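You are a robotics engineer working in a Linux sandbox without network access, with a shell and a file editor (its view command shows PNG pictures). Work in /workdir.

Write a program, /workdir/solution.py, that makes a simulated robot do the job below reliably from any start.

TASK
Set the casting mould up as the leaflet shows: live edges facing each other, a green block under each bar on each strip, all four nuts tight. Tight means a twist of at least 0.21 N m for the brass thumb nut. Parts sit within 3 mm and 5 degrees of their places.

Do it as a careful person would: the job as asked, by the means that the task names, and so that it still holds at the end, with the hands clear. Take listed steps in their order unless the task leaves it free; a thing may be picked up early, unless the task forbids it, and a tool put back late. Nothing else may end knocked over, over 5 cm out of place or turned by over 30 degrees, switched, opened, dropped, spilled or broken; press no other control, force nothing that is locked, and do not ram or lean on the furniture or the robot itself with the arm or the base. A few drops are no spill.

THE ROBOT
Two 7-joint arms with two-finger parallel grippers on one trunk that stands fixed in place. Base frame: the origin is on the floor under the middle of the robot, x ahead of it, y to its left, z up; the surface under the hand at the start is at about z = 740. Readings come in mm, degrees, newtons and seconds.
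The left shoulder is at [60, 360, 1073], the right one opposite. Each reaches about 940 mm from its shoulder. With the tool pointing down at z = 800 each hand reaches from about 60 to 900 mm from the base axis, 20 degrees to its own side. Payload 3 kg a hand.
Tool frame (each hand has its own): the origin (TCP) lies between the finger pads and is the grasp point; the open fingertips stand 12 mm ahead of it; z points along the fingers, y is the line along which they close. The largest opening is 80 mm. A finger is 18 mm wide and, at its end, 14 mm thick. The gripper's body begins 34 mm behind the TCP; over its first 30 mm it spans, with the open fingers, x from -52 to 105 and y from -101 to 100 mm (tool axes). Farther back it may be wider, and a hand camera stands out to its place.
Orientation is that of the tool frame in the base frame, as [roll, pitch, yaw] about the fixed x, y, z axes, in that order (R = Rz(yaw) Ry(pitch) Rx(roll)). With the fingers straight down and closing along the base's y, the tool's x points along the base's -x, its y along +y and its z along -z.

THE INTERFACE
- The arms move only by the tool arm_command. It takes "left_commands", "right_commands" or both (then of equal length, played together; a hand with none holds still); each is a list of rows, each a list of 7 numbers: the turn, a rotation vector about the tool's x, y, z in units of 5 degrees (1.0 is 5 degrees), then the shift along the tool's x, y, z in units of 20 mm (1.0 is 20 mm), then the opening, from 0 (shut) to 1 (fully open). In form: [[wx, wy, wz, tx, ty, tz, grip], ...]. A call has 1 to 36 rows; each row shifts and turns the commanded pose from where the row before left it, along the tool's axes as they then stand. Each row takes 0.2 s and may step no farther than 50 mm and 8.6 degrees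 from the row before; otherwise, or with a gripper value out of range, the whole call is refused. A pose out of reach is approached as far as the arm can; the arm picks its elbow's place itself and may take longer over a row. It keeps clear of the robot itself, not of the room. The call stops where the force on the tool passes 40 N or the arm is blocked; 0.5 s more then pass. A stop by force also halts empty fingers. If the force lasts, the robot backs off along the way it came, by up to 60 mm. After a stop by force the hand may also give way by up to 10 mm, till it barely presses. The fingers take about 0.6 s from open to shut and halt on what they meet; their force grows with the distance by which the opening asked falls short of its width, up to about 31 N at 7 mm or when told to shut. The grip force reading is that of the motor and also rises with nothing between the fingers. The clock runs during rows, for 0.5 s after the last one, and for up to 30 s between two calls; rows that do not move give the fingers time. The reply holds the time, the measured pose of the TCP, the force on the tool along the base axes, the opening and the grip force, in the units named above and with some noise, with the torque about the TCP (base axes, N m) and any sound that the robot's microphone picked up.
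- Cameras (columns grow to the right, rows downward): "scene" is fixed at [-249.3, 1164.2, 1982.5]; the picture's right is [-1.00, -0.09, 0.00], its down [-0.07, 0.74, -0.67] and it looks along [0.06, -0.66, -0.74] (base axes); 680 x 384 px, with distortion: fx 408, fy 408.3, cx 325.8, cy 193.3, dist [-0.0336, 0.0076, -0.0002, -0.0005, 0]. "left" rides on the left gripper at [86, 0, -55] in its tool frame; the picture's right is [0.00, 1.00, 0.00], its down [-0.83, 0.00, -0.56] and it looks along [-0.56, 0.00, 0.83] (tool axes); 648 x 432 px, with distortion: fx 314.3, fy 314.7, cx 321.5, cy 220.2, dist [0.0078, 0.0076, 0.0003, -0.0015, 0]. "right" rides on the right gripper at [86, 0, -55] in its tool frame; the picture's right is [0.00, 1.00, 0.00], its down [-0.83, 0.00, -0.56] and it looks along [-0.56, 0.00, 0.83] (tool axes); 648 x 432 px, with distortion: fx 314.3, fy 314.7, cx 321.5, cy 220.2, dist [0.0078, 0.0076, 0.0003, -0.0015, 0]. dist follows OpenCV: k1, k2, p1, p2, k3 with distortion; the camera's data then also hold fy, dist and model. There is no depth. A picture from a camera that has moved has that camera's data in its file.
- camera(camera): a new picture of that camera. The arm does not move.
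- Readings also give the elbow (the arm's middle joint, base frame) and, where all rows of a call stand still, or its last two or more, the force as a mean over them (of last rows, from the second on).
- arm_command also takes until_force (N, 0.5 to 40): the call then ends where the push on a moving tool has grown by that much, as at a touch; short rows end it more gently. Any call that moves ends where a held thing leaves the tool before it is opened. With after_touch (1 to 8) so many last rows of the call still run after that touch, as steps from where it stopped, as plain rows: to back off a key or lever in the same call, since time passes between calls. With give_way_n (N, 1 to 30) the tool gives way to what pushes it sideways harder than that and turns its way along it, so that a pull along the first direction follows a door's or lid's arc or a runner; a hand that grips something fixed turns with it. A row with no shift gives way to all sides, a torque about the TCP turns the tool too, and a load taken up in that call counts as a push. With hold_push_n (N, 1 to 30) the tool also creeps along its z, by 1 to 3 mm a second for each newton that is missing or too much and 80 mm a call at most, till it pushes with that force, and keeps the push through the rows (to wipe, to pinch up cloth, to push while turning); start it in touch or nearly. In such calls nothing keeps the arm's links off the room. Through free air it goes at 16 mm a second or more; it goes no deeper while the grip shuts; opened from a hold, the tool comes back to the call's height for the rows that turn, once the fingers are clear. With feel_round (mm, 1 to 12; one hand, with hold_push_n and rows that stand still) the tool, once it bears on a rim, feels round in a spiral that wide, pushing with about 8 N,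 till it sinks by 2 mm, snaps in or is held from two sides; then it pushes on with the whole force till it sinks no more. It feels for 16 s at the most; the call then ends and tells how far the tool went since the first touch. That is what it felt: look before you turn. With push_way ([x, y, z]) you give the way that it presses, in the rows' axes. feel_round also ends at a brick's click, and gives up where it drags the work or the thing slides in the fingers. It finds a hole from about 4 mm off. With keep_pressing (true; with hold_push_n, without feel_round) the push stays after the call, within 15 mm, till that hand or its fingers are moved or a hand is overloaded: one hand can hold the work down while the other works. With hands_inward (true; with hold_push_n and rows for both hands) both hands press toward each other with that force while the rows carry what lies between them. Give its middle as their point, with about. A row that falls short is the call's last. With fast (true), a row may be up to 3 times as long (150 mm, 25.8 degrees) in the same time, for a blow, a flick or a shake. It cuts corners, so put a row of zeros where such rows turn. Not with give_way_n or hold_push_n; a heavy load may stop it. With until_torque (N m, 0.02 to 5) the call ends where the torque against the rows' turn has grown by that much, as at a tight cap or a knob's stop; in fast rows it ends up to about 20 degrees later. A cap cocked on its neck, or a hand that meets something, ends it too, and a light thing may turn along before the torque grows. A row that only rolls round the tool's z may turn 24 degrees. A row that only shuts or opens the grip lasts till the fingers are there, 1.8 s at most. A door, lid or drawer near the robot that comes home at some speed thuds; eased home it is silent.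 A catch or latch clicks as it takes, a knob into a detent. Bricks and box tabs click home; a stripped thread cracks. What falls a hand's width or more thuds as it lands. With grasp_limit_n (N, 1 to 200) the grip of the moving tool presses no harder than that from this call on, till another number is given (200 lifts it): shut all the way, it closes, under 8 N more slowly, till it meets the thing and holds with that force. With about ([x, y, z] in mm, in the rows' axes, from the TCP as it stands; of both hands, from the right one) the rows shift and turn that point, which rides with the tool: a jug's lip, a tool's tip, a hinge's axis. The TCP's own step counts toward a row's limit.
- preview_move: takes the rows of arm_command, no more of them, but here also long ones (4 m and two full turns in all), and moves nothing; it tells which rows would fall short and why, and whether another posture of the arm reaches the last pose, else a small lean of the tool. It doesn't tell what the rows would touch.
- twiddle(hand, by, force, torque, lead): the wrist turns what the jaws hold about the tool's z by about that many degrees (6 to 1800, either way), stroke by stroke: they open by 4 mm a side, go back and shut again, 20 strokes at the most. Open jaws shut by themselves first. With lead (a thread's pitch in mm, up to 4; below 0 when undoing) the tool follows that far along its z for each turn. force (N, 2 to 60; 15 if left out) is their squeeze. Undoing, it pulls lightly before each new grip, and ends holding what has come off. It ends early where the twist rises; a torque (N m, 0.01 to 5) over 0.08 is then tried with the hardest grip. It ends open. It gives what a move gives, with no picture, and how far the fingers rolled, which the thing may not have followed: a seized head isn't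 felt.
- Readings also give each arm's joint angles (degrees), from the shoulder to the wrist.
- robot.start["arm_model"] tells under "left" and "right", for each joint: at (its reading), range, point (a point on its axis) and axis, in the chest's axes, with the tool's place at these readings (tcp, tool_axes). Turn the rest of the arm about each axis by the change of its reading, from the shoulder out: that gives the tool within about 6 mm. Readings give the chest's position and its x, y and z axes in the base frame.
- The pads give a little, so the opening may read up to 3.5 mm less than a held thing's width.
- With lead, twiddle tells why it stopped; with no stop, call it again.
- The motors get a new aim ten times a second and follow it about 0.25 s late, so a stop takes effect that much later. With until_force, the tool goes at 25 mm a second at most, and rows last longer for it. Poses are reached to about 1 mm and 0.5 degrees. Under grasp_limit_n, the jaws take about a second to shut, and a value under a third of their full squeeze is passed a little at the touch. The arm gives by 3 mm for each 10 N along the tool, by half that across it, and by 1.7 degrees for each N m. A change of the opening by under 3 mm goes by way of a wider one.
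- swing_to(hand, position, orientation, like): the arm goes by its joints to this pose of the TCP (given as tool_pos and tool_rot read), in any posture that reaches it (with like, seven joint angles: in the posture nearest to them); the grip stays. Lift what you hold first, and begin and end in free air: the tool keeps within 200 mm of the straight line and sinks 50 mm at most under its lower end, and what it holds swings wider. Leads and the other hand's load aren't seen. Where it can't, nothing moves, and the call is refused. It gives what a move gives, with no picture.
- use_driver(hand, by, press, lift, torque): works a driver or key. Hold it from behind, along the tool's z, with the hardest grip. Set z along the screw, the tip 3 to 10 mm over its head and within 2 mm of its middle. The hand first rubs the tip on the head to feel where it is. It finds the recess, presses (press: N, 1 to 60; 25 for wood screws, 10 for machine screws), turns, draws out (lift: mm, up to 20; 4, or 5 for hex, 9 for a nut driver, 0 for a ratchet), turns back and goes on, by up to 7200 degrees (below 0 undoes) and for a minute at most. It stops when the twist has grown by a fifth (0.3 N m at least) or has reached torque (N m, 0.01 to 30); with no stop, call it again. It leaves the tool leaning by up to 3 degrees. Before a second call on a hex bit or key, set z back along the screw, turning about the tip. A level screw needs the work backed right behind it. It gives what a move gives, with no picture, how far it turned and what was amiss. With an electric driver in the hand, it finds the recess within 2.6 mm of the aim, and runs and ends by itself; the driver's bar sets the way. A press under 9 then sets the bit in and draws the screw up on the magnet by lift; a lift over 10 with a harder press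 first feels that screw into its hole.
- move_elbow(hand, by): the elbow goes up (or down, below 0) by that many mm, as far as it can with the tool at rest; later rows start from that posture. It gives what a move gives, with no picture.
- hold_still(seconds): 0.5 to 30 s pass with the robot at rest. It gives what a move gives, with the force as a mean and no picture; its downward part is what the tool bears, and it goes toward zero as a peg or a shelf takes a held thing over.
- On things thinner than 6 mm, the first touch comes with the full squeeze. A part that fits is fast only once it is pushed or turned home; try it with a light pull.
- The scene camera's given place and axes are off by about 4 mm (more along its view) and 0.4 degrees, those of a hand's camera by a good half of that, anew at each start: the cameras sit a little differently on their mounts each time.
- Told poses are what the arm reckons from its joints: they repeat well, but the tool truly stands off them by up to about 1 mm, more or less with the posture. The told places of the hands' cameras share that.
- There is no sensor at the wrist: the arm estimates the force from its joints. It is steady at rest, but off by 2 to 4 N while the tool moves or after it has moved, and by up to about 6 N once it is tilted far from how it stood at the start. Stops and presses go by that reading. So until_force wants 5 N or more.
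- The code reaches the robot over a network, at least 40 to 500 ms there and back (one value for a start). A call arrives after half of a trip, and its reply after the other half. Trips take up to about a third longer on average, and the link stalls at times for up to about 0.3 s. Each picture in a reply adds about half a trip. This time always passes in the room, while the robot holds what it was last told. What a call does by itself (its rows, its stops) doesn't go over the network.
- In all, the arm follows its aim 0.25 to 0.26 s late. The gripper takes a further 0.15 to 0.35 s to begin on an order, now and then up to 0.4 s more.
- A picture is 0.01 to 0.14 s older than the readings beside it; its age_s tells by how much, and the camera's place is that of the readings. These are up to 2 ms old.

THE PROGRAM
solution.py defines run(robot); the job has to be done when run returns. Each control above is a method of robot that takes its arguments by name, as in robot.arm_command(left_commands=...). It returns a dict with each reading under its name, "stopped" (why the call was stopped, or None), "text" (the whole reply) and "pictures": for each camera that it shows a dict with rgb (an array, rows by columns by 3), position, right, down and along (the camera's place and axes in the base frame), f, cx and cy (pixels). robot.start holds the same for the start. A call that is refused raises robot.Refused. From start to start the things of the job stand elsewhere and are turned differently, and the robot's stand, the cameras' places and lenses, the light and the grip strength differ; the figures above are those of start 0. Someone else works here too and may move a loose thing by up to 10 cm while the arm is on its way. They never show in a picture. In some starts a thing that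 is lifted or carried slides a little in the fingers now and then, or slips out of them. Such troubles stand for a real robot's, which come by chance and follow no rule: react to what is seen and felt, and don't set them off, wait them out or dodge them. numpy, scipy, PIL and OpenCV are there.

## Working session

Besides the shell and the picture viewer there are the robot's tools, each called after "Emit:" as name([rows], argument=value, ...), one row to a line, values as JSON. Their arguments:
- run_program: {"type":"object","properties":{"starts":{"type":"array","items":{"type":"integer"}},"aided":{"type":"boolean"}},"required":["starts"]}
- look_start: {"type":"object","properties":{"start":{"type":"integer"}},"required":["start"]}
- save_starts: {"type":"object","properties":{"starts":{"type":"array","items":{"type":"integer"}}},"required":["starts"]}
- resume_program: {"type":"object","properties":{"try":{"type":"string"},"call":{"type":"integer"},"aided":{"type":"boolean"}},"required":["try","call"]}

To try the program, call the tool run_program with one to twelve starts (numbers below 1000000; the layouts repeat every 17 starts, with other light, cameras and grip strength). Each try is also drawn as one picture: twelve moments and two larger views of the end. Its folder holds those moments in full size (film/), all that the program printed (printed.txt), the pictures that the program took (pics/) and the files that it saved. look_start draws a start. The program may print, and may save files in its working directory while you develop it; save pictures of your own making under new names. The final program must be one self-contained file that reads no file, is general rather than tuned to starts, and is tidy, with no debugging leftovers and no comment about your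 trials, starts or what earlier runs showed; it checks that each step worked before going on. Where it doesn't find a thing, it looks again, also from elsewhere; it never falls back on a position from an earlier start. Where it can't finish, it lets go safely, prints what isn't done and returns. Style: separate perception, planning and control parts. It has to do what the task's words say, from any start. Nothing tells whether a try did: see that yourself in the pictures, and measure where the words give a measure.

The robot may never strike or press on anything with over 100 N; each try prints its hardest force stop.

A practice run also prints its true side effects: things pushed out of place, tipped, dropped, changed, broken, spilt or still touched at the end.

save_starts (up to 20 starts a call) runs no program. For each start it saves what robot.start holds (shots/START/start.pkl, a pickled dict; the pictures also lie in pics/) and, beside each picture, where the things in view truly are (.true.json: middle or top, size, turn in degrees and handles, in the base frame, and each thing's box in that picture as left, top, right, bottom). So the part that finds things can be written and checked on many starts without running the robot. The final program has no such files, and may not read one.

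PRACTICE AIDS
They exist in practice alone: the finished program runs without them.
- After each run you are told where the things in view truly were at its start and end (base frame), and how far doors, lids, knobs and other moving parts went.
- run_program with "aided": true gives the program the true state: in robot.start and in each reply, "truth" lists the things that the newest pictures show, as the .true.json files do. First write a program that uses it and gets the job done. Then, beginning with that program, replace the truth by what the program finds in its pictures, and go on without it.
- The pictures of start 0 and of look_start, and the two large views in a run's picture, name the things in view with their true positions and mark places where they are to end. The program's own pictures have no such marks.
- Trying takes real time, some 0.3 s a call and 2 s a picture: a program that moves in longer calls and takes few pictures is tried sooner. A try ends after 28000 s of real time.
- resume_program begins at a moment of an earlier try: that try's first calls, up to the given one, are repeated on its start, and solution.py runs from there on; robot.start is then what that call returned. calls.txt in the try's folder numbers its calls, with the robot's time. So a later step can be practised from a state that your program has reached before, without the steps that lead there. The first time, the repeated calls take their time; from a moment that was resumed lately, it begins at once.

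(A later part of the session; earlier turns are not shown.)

```bash
cd /workdir && cat src/40_planning.py
```

```text
# ======================================================================================
# Planning, 1: the mould as the leaflet shows it, and what is known of the scene
# ======================================================================================

@dataclass(eq=False)
class Slot:
    """A part's place on the base. It may first touch something `entry` mm above that place."""
    kind: str
    pose: np.ndarray
    entry: float = 0.0


@dataclass(eq=False)
class Part:
    kind: str
    pose: np.ndarray
    slot: Slot = None
    run_down: bool = False
    tight: bool = False
    lost: bool = False


HALF_TURNS = (np.eye(4), turn(z=180))
STEPS = [
    [Slot(kind, half @ shift(0, 30.2, 12)) for kind, half in zip(("yellow strip", "red strip"), HALF_TURNS)],
    [Slot("long wall", half @ shift(0, 56, 15), GROOVE_DEPTH) for half in HALF_TURNS],
    [Slot("short wall", half @ shift(106, 0, 15) @ turn(z=90), 42.0) for half in HALF_TURNS],
    [Slot("block", shift(x, math.copysign(33.6, y), 35)) for x, y in STUDS],
    [Slot("bar", half @ shift(STUD_X, 0, 52) @ turn(z=90), 30.0) for half in HALF_TURNS],
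    [Slot("nut", shift(x, y, 65.5), 18.0) for x, y in STUDS],
]
NEEDED = collections.Counter(slot.kind for step in STEPS for slot in step)


def sits_right(base, part):
    """Whether a part is close enough to its slot, also for the parts that are to follow."""
    place = base @ part.slot.pose
    if part.kind in ROUND:
        return distance(place, part.pose) < 2.2 and min(tilt(part.pose), 180 - tilt(part.pose)) < 12
    error = min((pose_error(place, pose) for pose in symmetries(part.kind, part.pose)), key=np.linalg.norm)
    error[2] = max(error[2], error[2] / 2.5)
    limits = (1.7, 1.5, 1.8, 4.0, 1.0, 1.0) if part.kind.endswith("strip") else (2.2, 2.2, 1.8, 4.5, 1.0, 2.0)
    return bool((np.abs(error) < np.multiply(limits, (1, 1, 1, 1, 250 / SHAPES[part.kind].size[0], 1))).all())


class Scene:
    """Where the base, the parts and the obstacles are believed to be."""

    def __init__(self):
        self.base = None
        self.bench = None
        self.parts = []
        self.refused = []
        self.false_finds = []

    def things(self, *without):
        base = [] if self.base is None else [("base", self.base)]
        return base + [(part.kind, part.pose) for part in self.parts if part not in without]

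    def points(self, *without):
        clouds = [transform(pose, SHAPES[kind].skin) for kind, pose in self.things(*without)]
        return np.vstack(clouds + [self.bench.points if self.bench else np.zeros((0, 3))])

    def move_base(self, pose):
        for part in self.parts:
            if part.slot:
                part.pose = pose @ inverse(self.base) @ part.pose
        self.base = pose

    def grounded(self, kind, pose):
        """The pose moved onto the table or a board where it is fitted just beside or below that level."""
        bottom = lowest(kind, pose)
        for level in (TABLE_Z, TABLE_Z + BOARD_HEIGHT):
            if abs(bottom - level) < 4.0 or bottom < level == TABLE_Z:
                if kind not in ROUND and tilt(pose) < 3.0 and abs(pose[2, 0]) * SHAPES[kind].size[0] < 3.0:
                    pose = upright(pose)
                return raised(pose, level - lowest(kind, pose))
        return pose

    def open_slots(self, step):
        return [slot for slot in step if not any(part.slot is slot for part in self.parts)]

    def unfinished(self, step):
        return self.open_slots(step) + [part.slot for part in self.loose_nuts() if part.slot in step]

    def loose_nuts(self):
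        return [part for part in self.parts if part.kind == "nut" and part.slot and not part.tight]

    def height_of(self, nut):
        return nut.pose[2, 3] - (self.base @ nut.slot.pose)[2, 3]

    def is_due(self, nut):
        """Whether a nut is to be turned now. Alone on its bar it stops short, or it would lever the bar up."""
        on_bar = [part for part in self.parts if part.run_down and part.slot.pose[0, 3] == nut.slot.pose[0, 3]]
        return not nut.tight and (not nut.run_down or len(on_bar) == 2)

    def is_covered(self, part):
        """Whether a part of a later step is in place, so that this one must stay as it is."""
        rank = {slot: i for i, step in enumerate(STEPS) for slot in step}
        return any(other.slot and rank[other.slot] > rank[part.slot] for other in self.parts)

    def was_refused(self, side, pose):
        return any(side == tried_side and distance(tried, pose) < 12 and angle_between(tried, pose) < 10
                   for tried_side, tried in self.refused)

    def missing(self):
        return NEEDED - collections.Counter(part.kind for part in self.parts)


# ======================================================================================
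# Planning, 2: reach, clearance and routes
# ======================================================================================

SHOULDERS = {"left": np.array([60.0, 360.0, 1073.0]), "right": np.array([60.0, -360.0, 1073.0])}
MIDDLE_TWIST = {"left": -45.0, "right": 45.0}
UPPER_ARM, FOREARM = 326.6, 392.8
REACH = (203.0, 712.0)
MOST_SWIVEL = 50.0
CAMERA = shift(86, 0, -55) @ turn(y=-34.2) @ turn(z=90)


def wrist_distance(side, pose):
    """How far the wrist joint is from the shoulder when the tool has this pose."""
    axis = pose[:3, 2]
    flange = pose[:3, 3] - 207.0 * axis - SHOULDERS[side]
    return float(np.linalg.norm(flange - 88.0 * unit(flange - (flange @ axis) * axis)))


def wrist_swivel(side, pose):
    """About how far the forearm must turn about its own axis to give the tool its sideways lean.
    This grows without bound as the tool comes in line with the forearm."""
    axis = pose[:3, 2]
    flange = pose[:3, 3] - 207.0 * axis - SHOULDERS[side]
    wrist = flange - 88.0 * unit(flange - (flange @ axis) * axis)
    outward, span = unit(wrist * (1, 1, 0)), np.linalg.norm(wrist)
    corner = math.acos(np.clip((FOREARM ** 2 + span ** 2 - UPPER_ARM ** 2) / (2 * FOREARM * span), -1, 1))
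    bend = 78.0 + math.degrees(math.asin(wrist[2] / span) - corner - math.atan2(axis @ outward, -axis[2]))
    sideways = math.degrees(math.asin(abs(axis[0] * outward[1] - axis[1] * outward[0])))
    return 180.0 if bend < -22 else math.degrees(math.atan2(max(0.0, sideways - 3), max(1.0, bend + 8)))


def azimuth(side, point):
    return math.degrees(math.atan2(point[1] - SHOULDERS[side][1], point[0] - SHOULDERS[side][0]))


def twist_and_lean(side, pose, near=0.0):
    """The wrist's twist from the middle of its range, and the tool's lean in the arm's plane."""
    relative = turn(z=-azimuth(side, pose[:3, 3])) @ pose @ DOWN
    level = upright(relative)
    twist = near + wrap(heading(level) - MIDDLE_TWIST[side] - near)
    return np.r_[twist, rotation_vector(relative @ inverse(level))[:2]]


def tool_pose(side, point, twist, lean_x=0.0, lean_y=0.0):
    return (shift(*point) @ turn(z=azimuth(side, point)) @ turn(lean_x, lean_y)
            @ turn(z=twist + MIDDLE_TWIST[side]) @ DOWN)


def within_reach(side, pose):
    """The pose, shifted toward or away from the shoulder as far as the arm needs."""
    outward = unit((pose[:3, 3] - SHOULDERS[side]) * (1, 1, 0))
    for _ in range(4):
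        span = wrist_distance(side, pose)
        pose = shift(*(outward * (np.clip(span, *REACH) - span))) @ pose
    return pose


def reach_cost(scene, side, pose, headroom=0.0):
    """How awkward a tool pose is for an arm, which must also be able to rise from it."""
    spans = [wrist_distance(side, raised(pose, height)) for height in (0.0, headroom)]
    lean = tilt(pose @ DOWN)
    if min(spans) < REACH[0] or max(spans) > REACH[1] or lean > 56:
        return math.inf
    swivel = wrist_swivel(side, pose)
    twist = abs(twist_and_lean(side, pose)[0]) + 0.7 * swivel
    if swivel > MOST_SWIVEL or twist > 150 or scene.was_refused(side, pose):
        return math.inf
    return (0.3 * lean + 0.1 * swivel + 0.01 * twist + 0.15 * max(0.0, twist - 95) + 0.005 * spans[0]
            + 0.1 * max(0.0, spans[0] - 670) + 0.1 * max(0.0, 240 - spans[0]))


def hand_boxes(opening, load=None):
    """The gripper as boxes in the tool frame, with the box around a held (kind, pose)."""
    boxes = [finger_boxes(opening), HAND_BOXES]
    if load:
        corners = transform(load[1], np.vstack([solid.corners for solid in SHAPES[load[0]].solids]))
        low, high = corners.min(axis=0), corners.max(axis=0)
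        boxes.append(np.r_[(low + high) / 2, (high - low) / 2][None])
    return np.vstack(boxes)


def clearance(points, boxes, pose, stretch=1.0):
    """The least gap between the boxes and the points or the table; gaps along z count `stretch` times."""
    corners = transform(pose, box_corners(boxes).reshape(-1, 3))
    low, high = corners.min(axis=0), corners.max(axis=0)
    near = transform(inverse(pose), points[((points > low - 20) & (points < high + 20)).all(axis=1)])
    gaps = (np.abs(near[:, None] - boxes[:, :3]) - boxes[:, 3:]) * (1.0, 1.0, stretch)
    return min(gaps.max(axis=2).min(initial=20.0), stretch * (low[2] - TABLE_Z))


def route(points, side, start, twist, goal, boxes):
    """Poses that lead straight up, across at the lowest height that is clear, and straight down."""
    first, last = twist_and_lean(side, start, twist), twist_and_lean(side, goal)
    swing = azimuth(side, goal[:3, 3]) - azimuth(side, start[:3, 3])
    count = 1 + int(max(distance(start, goal) / 44, math.hypot(last[0] - first[0] + swing, *(last - first)[1:]) / 7.8))
    steady = max(MOST_SWIVEL, wrist_swivel(side, start)) + 10
    for height in (0, 820, 845, 870, 900, 940, 990, 1050, 1110):
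        a, b = (raised(pose, max(0.0, height - pose[2, 3]))[:3, 3] for pose in (start, goal))
        across = [within_reach(side, tool_pose(side, a + (b - a) * share, *(first + (last - first) * share)))
                  for share in np.linspace(0, 1, count + 1)]
        if all(clearance(points, boxes, pose) > 12 and wrist_swivel(side, pose) < steady for pose in across):
            rise, sink = ([within_reach(side, raised(pose, z)) for z in np.arange(40, top[2] - pose[2, 3] - 10, 40)]
                          for pose, top in ((start, a), (goal, b)))
            path = [start] + rise + across + sink[::-1] + [goal]
            return [pose for before, pose in zip(path, path[1:])
                    if pose is goal or distance(before, pose) + angle_between(before, pose) > 0.2]
    return None


def viewpoints(scene, side, target, distances):
    """The tool poses from which a hand's camera has the target in the middle, as (cost, pose)."""
    points, boxes, found = scene.points(), hand_boxes(FULL_OPENING), []
    for (rank, span), yaw, lean in itertools.product(enumerate(distances), range(0, 360, 30), (8, -14, 28)):
        pose = turn(z=yaw) @ turn(y=lean) @ DOWN
        pose = shift(*(target - transform(pose @ CAMERA, (0, 0, span)))) @ pose
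        cost = reach_cost(scene, side, pose)
        if cost < math.inf and clearance(points, boxes, pose) > 15:
            hidden = hidden_by(scene.things(), (target + 14 * UP)[None], (pose @ CAMERA)[:3, 3], 0.0)[0]
            found.append((cost + 4 * rank + 15 * hidden, pose))
    return found


def next_viewpoint(candidates, target, taken, near, apart):
    """The handiest viewpoint, close to the `near` poses, that is `apart` degrees from those taken."""
    def sight(pose):
        return unit((pose @ CAMERA)[:3, 3] - target)

    def cost(candidate):
        base_cost, pose = candidate
        gap = min((math.degrees(math.acos(min(1.0, sight(pose) @ sight(other)))) for other in taken), default=apart)
        return base_cost + 2 * max(0.0, apart - gap) + sum(0.04 * angle_between(pose, other) for other in near)

    return min(candidates, key=cost)[1] if candidates else None


# ======================================================================================
# Planning, 3: how to hold a part and where to take it
# ======================================================================================

# For each kind: the height of the pads' middle on the part, how far the TCP may stand off from it,
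# and how far along the part it may be toward the camera's side; the better choices come first.
GRIPS = {
    "long wall": (16.0, (7.0,), (24, 0, -24, 48, -48, 72, -72)),
    "short wall": (16.0, (7.0,), (0, 15, -15, 30, -30)),
    "red strip": (0.0, (5.0, 10.5, 14.0), (22, 34, 8, -8, -24, 50, -40)),
    "yellow strip": (0.0, (5.0, 10.5, 14.0), (22, 34, 8, -8, -24, 50, -40)),
    "bar": (0.0, (7.7,), (10, 0, -15, 30, -30)),
    "block": (0.0, (10.0, 5.0, 14.0), (0,)),
    "nut": (2.5, (6.0, 10.5), (0,)),
}
LEVEL_ENOUGH = 6.0
RELEASE_PLAY = 8.0


@dataclass
class Hold:
    """The tool's pose in the part's frame, and the part's width between the pads."""
    pose: np.ndarray
    width: float
    cost: float = 0.0

    @property
    def pitch(self):
        return tilt(self.pose @ DOWN)


@dataclass
class Goal:
    """A pose of a part at which it is taken or left."""
    pose: np.ndarray
    cost: float = 0.0
    slot: Slot = None
    opening: float = 0.0


@dataclass
class Transfer:
    part: Part
    side: str
    hold: Hold
    source: Goal
    goal: Goal

    @property
    def cost(self):
        return self.hold.cost + self.source.cost + self.goal.cost

    @property
    def grasp(self):
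        return self.source.pose @ self.hold.pose


@functools.cache
def holds(kind):
    level, standoffs, offsets = GRIPS[kind]
    pitches = range(-120, 121, 15) if kind in ROUND else (0, -12, 12, -24, 24)
    sides = (1,) if len(symmetries(kind, np.eye(4))) > 1 else (1, -1)
    found = []
    for (i, standoff), (j, offset), pitch, way in itertools.product(enumerate(standoffs), enumerate(offsets), pitches, sides):
        x, middle, width = -way * offset, 0.0, 27.5 if kind == "nut" else SHAPES[kind].size[1]
        if kind.endswith("strip"):
            edge = np.interp(np.linspace(x - 9, x + 9, 7), *SHAPES[kind].live_edge.T).min()
            middle, width = (19 + edge) / 2, 19 - edge
        pose = shift(x, middle, level) @ turn(z=90 - 90 * way) @ turn(y=pitch) @ shift(z=standoff) @ DOWN
        found.append(Hold(pose, width, 2.0 * i + 1.5 * j + 0.05 * abs(pitch)))
    return sorted(found, key=lambda hold: hold.cost)


def symmetries(kind, pose):
    """The poses in which a part looks the same and the fingers can close level on it."""
    if kind not in ROUND:
        return [pose @ half for half in HALF_TURNS[:2 if kind in ("bar", "short wall") else 1]]
    if kind == "block" and pose[2, 2] < 0:
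        pose = pose @ turn(y=180)
    if min(tilt(pose), 180 - tilt(pose)) < LEVEL_ENOUGH:
        level = upright(pose) @ turn(y=180 * (pose[2, 2] < 0))
        return [level @ turn(z=angle) for angle in np.arange(0, 360, 22.5)]
    pose = pose @ turn(z=math.degrees(math.atan2(pose[2, 1], pose[2, 0])))
    return [pose @ half @ over for half in HALF_TURNS for over in (np.eye(4), turn(y=180))[:2 if kind == "block" else 1]]


def best_goal(scene, points, side, hold, goals, plays, limit=math.inf):
    """The goal at which the hand has most ease and room, with the fingers open by one of the plays."""
    best = None
    for cost, goal in sorted(((g.cost + reach_cost(scene, side, g.pose @ hold.pose, 35.0), g) for g in goals),
                             key=lambda option: option[0]):
        if cost >= limit:
            break
        tool = goal.pose @ hold.pose
        on_ribs = scene.bench.is_ribbed(tool[:2, 3]) and tool[2, 3] - 12 < TABLE_Z + BOARD_HEIGHT + RIB_HEIGHT
        for rank, play in enumerate(plays):
            gap = clearance(points, hand_boxes(hold.width + play), tool, stretch=3.0)
            total = cost + 1.5 * rank + 1.5 * max(0.0, 6 - gap) + 6 * on_ribs
            if gap > 1.5 and total < limit:
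                best, limit = Goal(goal.pose, total, goal.slot, hold.width + play), total
    return best


def slot_goals(scene, kind, slots, hold):
    if kind == "nut" and hold.pitch > LEVEL_ENOUGH:
        return []
    return [Goal(pose, slot=slot) for slot in slots if slot.kind == kind
            for pose in symmetries(kind, scene.base @ slot.pose)]


def seated_tool(kind, pose, hold):
    """The tool pose that brings a held part to a pose. A nut is to turn about the tool's axis,
    so for it the tool stands plumb."""
    tool = pose @ hold.pose
    if kind == "nut":
        tool = upright(tool @ DOWN) @ DOWN
        collar = (0, 0, -SHAPES[kind].size[2] / 2)
        tool[:3, 3] += transform(pose, collar) - transform(tool @ inverse(hold.pose), collar)
    return tool


def source_goals(part):
    """The poses in which to take a part; a wall may also be tipped a little by the closing fingers."""
    sources = [Goal(pose) for pose in symmetries(part.kind, part.pose)]
    if part.kind.endswith("wall"):
        top = shift(z=GRIPS[part.kind][0])
        sources += [Goal(source.pose @ top @ turn(x=tip) @ inverse(top), 8.0 + abs(tip))
                    for source in sources for tip in (-7, 7, -14, 14)]
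    return sources


def plan_transfer(scene, part, goals_for, sides=SHOULDERS):
    """The cheapest way to take a part to one of the goals that `goals_for(hold)` gives."""
    around, with_part = scene.points(part), scene.points()
    sources = source_goals(part)
    best, limit = None, math.inf
    for hold, side in itertools.product(holds(part.kind), sides):
        goals = goals_for(hold) if hold.cost < limit else []
        source = goals and best_goal(scene, with_part, side, hold, sources, (16.0, 10.0, 6.0), limit - hold.cost)
        goal = source and best_goal(scene, around, side, hold, goals, (RELEASE_PLAY,), limit - hold.cost - source.cost)
        if goal:
            best = Transfer(part, side, hold, source, goal)
            limit = best.cost
    return best


def plan_regrip(scene, nut):
    """The arm and the tool pose for taking hold of a nut that is on its stud."""
    tools = [pose @ holds("nut")[0].pose for pose in symmetries("nut", nut.pose)]
    cost, side, tool = min(((reach_cost(scene, side, tool, 35.0), side, tool) for side in SHOULDERS for tool in tools),
                           key=lambda option: option[0])
    return (side, tool) if cost < math.inf else None


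def plan_direct(scene, part, slots, sides=SHOULDERS):
    return plan_transfer(scene, part, lambda hold: slot_goals(scene, part.kind, slots, hold), sides)


def free_spots(scene, part):
    """Poses in which a part can stand on its own on the mat or a flat board, the roomiest first."""
    bench, plan, (length, width, height) = scene.bench, scene.bench.plan, SHAPES[part.kind].size
    free = bench.room & ~plan.cover(scene.things(part), 0)
    spine = np.linspace(-1, 1, 9) * (length - width) / 2
    spots = []
    for level, yaw in itertools.product((TABLE_Z, TABLE_Z + BOARD_HEIGHT), range(0, 1 if part.kind in ROUND else 360, 45)):
        room = plan.cell * cv2.distanceTransform((free & (bench.height == level)).astype(np.uint8), cv2.DIST_L2, 3)
        cells = np.round(np.outer(spine, turn(z=yaw)[:2, 0]) / plan.cell).astype(int)
        gaps = np.min([np.roll(room, (-y, -x), (0, 1)) for x, y in cells], axis=0) - width / 2
        merit = np.minimum(gaps, 40) - 0.05 * np.linalg.norm(plan.xy - scene.base[:2, 3], axis=2) + 100
        merit[gaps < 6] = 0
        for _ in range(10 if part.kind in ROUND else 2):
            cell = np.unravel_index(merit.argmax(), merit.shape)
            if merit[cell] > 0:
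                spots.append((merit[cell], shift(*plan.xy[cell], level + height / 2) @ turn(z=yaw)))
                merit[np.linalg.norm(plan.xy - plan.xy[cell], axis=2) < 50] = 0
    return [pose for _, pose in sorted(spots, key=lambda spot: -spot[0])]


def staging_goals(scene, part, slots):
    """Where and how to let go of a part so that it comes to rest ready for a direct transfer."""
    goals, start, usable = [], part.pose, 0
    leans = (0, -14, 14, -27, 27) if part.kind in ROUND else (0,)
    if part.kind == "nut" and tilt(start) > 110:
        leans = (-90, 90, -100, 100)
    for spot in free_spots(scene, part):
        part.pose = spot
        onward = usable < 5 and plan_direct(scene, part, slots)
        if onward:
            usable += 1
            for pose, lean in itertools.product(symmetries(part.kind, spot), leans):
                pose = pose @ turn(y=lean)
                pose = raised(pose, lowest(part.kind, spot) - lowest(part.kind, pose))
                goals.append(Goal(pose, onward.cost + 0.5 * abs(abs(lean) - abs(leans[0]))))
    part.pose = start
    return goals


def plan_staging(scene, part, slots, sides=SHOULDERS):
    goals = staging_goals(scene, part, slots)
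    return plan_transfer(scene, part, lambda hold: goals, sides)


def plan_next(scene, parts, slots, sides=SHOULDERS):
    """The next transfer for one of the parts: straight to a slot, or else by way of a free spot."""
    for planner in (plan_direct, plan_staging):
        options = [transfer for transfer in (planner(scene, part, slots, sides) for part in parts) if transfer]
        if options:
            return min(options, key=lambda transfer: transfer.cost)
    return None
```

```bash
cd /workdir && cat src/50_arm.py src/70_job.py
```

```text
# ======================================================================================
# Control, 1: one arm with its gripper and camera
# ======================================================================================

TOUCH = 7.0
STRONGEST_GRIP = 200.0


class Trouble(Exception):
    """A step didn't go as planned."""


class NoWay(Trouble):
    """A move is out of reach or blocked; nothing has moved."""


def rows_between(poses, grip, step=48.0, angle=8.3):
    """Rows of arm_command that lead through the poses, from the first one on."""
    rows = []
    for start, end in zip(poses, poses[1:]):
        twist = rotation_vector(inverse(start) @ end)
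        count = max(1, math.ceil(max(distance(start, end) / step, np.linalg.norm(twist) / angle)))
        for i in range(count):
            axes = (start @ turn(*(twist * i / count)))[:3, :3]
            rows.append([*(twist / count / 5), *(axes.T @ (end[:3, 3] - start[:3, 3]) / count / 20), grip])
    return np.array(rows).tolist()


def roll_rows(angle, pace, grip):
    count = max(1, math.ceil(abs(angle) / pace))
    return [[0, 0, angle / count / 5, 0, 0, 0, grip]] * count


class Arm:
    """`pose` is where the tool is measured to be, `aim` where it was last sent.
    `load` is the part between the fingers and `hold` how they hold it."""

    def __init__(self, robot, side):
        self.robot, self.side = robot, side
        self.mount = Mount()
        self.grip = 1.0
        self.load, self.hold = None, None
        self.read(robot.start)
        self.aim = self.pose

    def read(self, reply):
        self.pose = shift(*reply[f"{self.side}_tool_pos"])
        self.pose[:3, :3] = Rotation.from_euler("xyz", reply[f"{self.side}_tool_rot"], degrees=True).as_matrix()
        self.force = np.array(reply[f"{self.side}_force"], float)
        self.torque = np.array(reply[f"{self.side}_torque"], float)
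        self.width = reply[f"{self.side}_width"]
        self.joints = np.array(reply[f"{self.side}_joint angles"], float)
        self.stopped = reply.get("stopped")
        self.short = "out of reach" in reply.get("text", "")
        if self.load:
            self.load.pose = self.pose @ inverse(self.hold.pose)

    @property
    def wound(self):
        """How far the last joint stands from the middle of its range, anticlockwise from above."""
        return (self.joints[6] + 45.0) * (1 if self.side == "left" else -1)

    @property
    def twist(self):
        return twist_and_lean(self.side, self.aim, self.wound)[0]

    @property
    def contorted(self):
        """Whether the elbow or the forearm has swung far round, or the tool has not followed its aim."""
        return abs(self.joints[2]) > 115 or abs(self.joints[4]) > 110 or distance(self.aim, self.pose) > 6.0

    @property
    def boxes(self):
        return hand_boxes(self.width, self.load and (self.load.kind, inverse(self.hold.pose)))

    def send(self, rows, end, **options):
        """Play the rows, which end at the given pose; False if something stopped the arm."""
        for first in range(0, len(rows), 36):
            self.read(self.robot.arm_command(**{f"{self.side}_commands": rows[first:first + 36]}, **options))
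            if self.stopped:
                break
        self.aim = self.pose if self.stopped else end
        return not self.stopped

    def move(self, *poses, step=48.0, rest=0, **options):
        rows = rows_between([self.aim, *poses] + [poses[-1]] * rest, self.grip, step)
        return self.send(rows, poses[-1], **options)

    def glide(self, *poses):
        """Move through free air and come to rest."""
        if not self.move(*poses, rest=1):
            raise Trouble(f"the {self.side} arm was stopped: {self.stopped}")
        if distance(self.aim, self.pose) > 6.0 or angle_between(self.aim, self.pose) > 4.0:
            raise Trouble(f"the {self.side} arm fell short")
        if not self.short:
            position = self.pose[:3, 3] + np.clip(self.aim[:3, 3] - self.pose[:3, 3], -0.7, 0.7)
            self.aim = turn(*np.clip(rotation_vector(self.aim @ inverse(self.pose)), -0.35, 0.35)) @ self.pose
            self.aim[:3, 3] = position

    def swing(self, pose):
        """Go by the joints to a pose high in the air, with the elbow up and the wrist unwound."""
        angles = Rotation.from_matrix(pose[:3, :3]).as_euler("xyz", degrees=True)
        posture = [-azimuth(self.side, pose[:3, 3]), -15, 0, 135, 0, 60, 0]
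        self.read(self.robot.swing_to(hand=self.side, position=pose[:3, 3].tolist(), orientation=angles.tolist(),
                                      like=posture))
        self.aim = self.pose

    def reaches(self, *poses):
        samples = poses[::-4][::-1]
        rows = rows_between([self.aim, *samples], self.grip, 400.0, 60.0)
        return "every row is in reach" in self.robot.preview_move(**{f"{self.side}_commands": rows})["text"]

    def lower(self, goal, gently=8.0):
        """Go straight to the goal, slowly at the end, unless something is touched first.
        Returns how far above the goal the tool stands."""
        near = raised(goal, min(gently, max(self.aim[2, 3] - goal[2, 3], 0.0)))
        rows = rows_between([self.aim, near], self.grip, 5.0) + rows_between([near, goal], self.grip, 2.0)
        self.send(rows, goal, until_force=TOUCH)
        return self.pose[2, 3] - goal[2, 3]

    def press_along(self, pose, force):
        """Slide level to above the pose while pressing down, so that a part can drop into its seat."""
        level = raised(pose, self.aim[2, 3] - pose[2, 3])
        self.move(level, step=1.0, rest=2, hold_push_n=force, push_way=(self.aim[:3, :3].T @ -UP).tolist())
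        self.aim = raised(self.aim, self.pose[2, 3] - self.aim[2, 3])

    def roll(self, angle, pace=23.0, **options):
        """Turn about the tool's own axis, by at most `pace` degrees a row; False if stopped."""
        return self.send(roll_rows(angle, pace, self.grip), self.aim @ turn(z=angle), **options)

    def regrip(self, width, angle, drop, force):
        """Open to a width, roll by an angle, go down by `drop` and shut again."""
        grip, self.grip = width / FULL_OPENING, 0.0
        rows = [[0] * 6 + [grip], *roll_rows(angle, 23.0, grip), [0] * 5 + [drop / 20, grip], [0] * 6 + [grip], [0] * 7]
        return self.send(rows, self.aim @ turn(z=angle) @ shift(z=drop), grasp_limit_n=force)

    def open_to(self, width):
        self.load = None
        self.grip = float(np.clip(width / FULL_OPENING, 0.0, 1.0))
        self.move(self.aim)

    def close(self, force=STRONGEST_GRIP):
        self.grip = 0.0
        self.move(self.aim, grasp_limit_n=force)

    def holds_width(self, width):
        return -5.0 < self.width - width < 3.5

    def look(self):
        picture = self.robot.camera(camera=self.side)["pictures"][self.side]
        return View(picture, self.pose, self.width, self.mount)

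# ======================================================================================
# The job
# ======================================================================================

MOST_TROUBLES, MOST_ATTEMPTS = 16, 60


class Job:
    def __init__(self, robot):
        self.place = Workplace(robot)
        self.scene = self.place.scene
        self.handler = Handler(self.place)
        self.mishaps = (Trouble, robot.Refused)

    def candidates(self, slots):
        kinds = {slot.kind for slot in slots}
        return [part for part in self.scene.parts if not part.slot and part.kind in kinds]

    def choose(self, slots):
        """The next transfer, planned on a close look at its part."""
        scene = self.scene
        if not self.candidates(slots):
            self.place.look_everywhere()
        transfer = plan_next(scene, self.candidates(slots), slots)
        for _ in range(2):
            if transfer:
                self.handler.look_closely(transfer)
                part, side = transfer.part, transfer.side
                transfer = plan_next(scene, [part], slots, [side]) or plan_next(scene, [part], slots)
                if transfer and transfer.side == side:
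                    return transfer
        if not transfer:
            scene.refused.clear()
            for part in self.candidates(slots):
                self.place.look_again(part)
            raise Trouble(f"there is no way to take a {slots[0].kind}")
        return transfer

    def advance(self, slots):
        """Bring one part to one of the slots, or to a spot from which it can go there."""
        transfer = self.choose(slots)
        self.handler.pick(transfer)
        if transfer.goal.slot:
            self.handler.seat(transfer)
        else:
            self.handler.put_down(self.place.arms[transfer.side], transfer.goal)

    def recover(self):
        """Get the hands free and clear after a trouble."""
        for arm in self.place.arms.values():
            if arm.load:
                arm.move(arm.aim)
            if arm.load and arm.holds_width(arm.hold.width):
                self.set_aside(arm)
            elif arm.load or arm.aim[2, 3] < 900:
                if arm.load:
                    arm.load.lost = True
                self.handler.let_go(arm)
            arm.load, arm.grip = None, 1.0

    def set_aside(self, arm):
        """Put the held part on a free spot or, failing that, on what is under it."""
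        scene, part = self.scene, arm.load
        try:
            arm.move(within_reach(arm.side, raised(arm.aim, max(0.0, 850 - lowest(part.kind, part.pose)))), step=20.0)
            slots = [slot for step in STEPS for slot in scene.open_slots(step) if slot.kind == part.kind]
            goal = best_goal(scene, scene.points(part), arm.side, arm.hold, staging_goals(scene, part, slots),
                             (RELEASE_PLAY,))
            if goal:
                return self.handler.put_down(arm, goal)
        except Trouble as trouble:
            print(trouble)
        if arm.holds_width(arm.hold.width):
            arm.lower(raised(arm.aim, TABLE_Z - lowest(part.kind, part.pose)))
        self.handler.let_go(arm)

    def work_on(self, number):
        """Do the next thing for a step of the leaflet; returns the number of the step to go on with."""
        scene, step = self.scene, STEPS[number]
        for part in [part for part in scene.parts if part.lost]:
            self.place.find_again(part)
        due = [nut for nut in scene.loose_nuts() if scene.is_due(nut)]
        if due:
            self.handler.resume_nut(due[0])
        elif scene.open_slots(step):
            self.advance(scene.open_slots(step))
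        else:
            self.place.inspect()
            return next((i for i, earlier in enumerate(STEPS) if scene.unfinished(earlier)), len(STEPS))
        return number

    def assemble(self):
        number, troubles = 0, 0
        for _ in range(MOST_ATTEMPTS):
            try:
                number = self.work_on(number)
            except self.mishaps as trouble:
                print(trouble)
                troubles += 1
                with contextlib.suppress(*self.mishaps):
                    self.recover()
            if number == len(STEPS) or troubles > MOST_TROUBLES:
                return

    def finish(self):
        """Leave the hands empty and clear, and tell how things stand."""
        with contextlib.suppress(*self.mishaps):
            self.recover()
        for arm in self.place.arms.values():
            with contextlib.suppress(*self.mishaps):
                self.place.park(arm)
        undone = [slot.kind for step in STEPS for slot in self.scene.unfinished(step)]
        if undone:
            print("Not done, still to be placed or tightened:", ", ".join(undone))
        else:
            print("The mould is set up and all four nuts are tight.")


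def run(robot):
    job = Job(robot)
    try:
        job.place.explore()
        job.assemble()
    except job.mishaps as trouble:
        print(trouble)
    job.finish()
```

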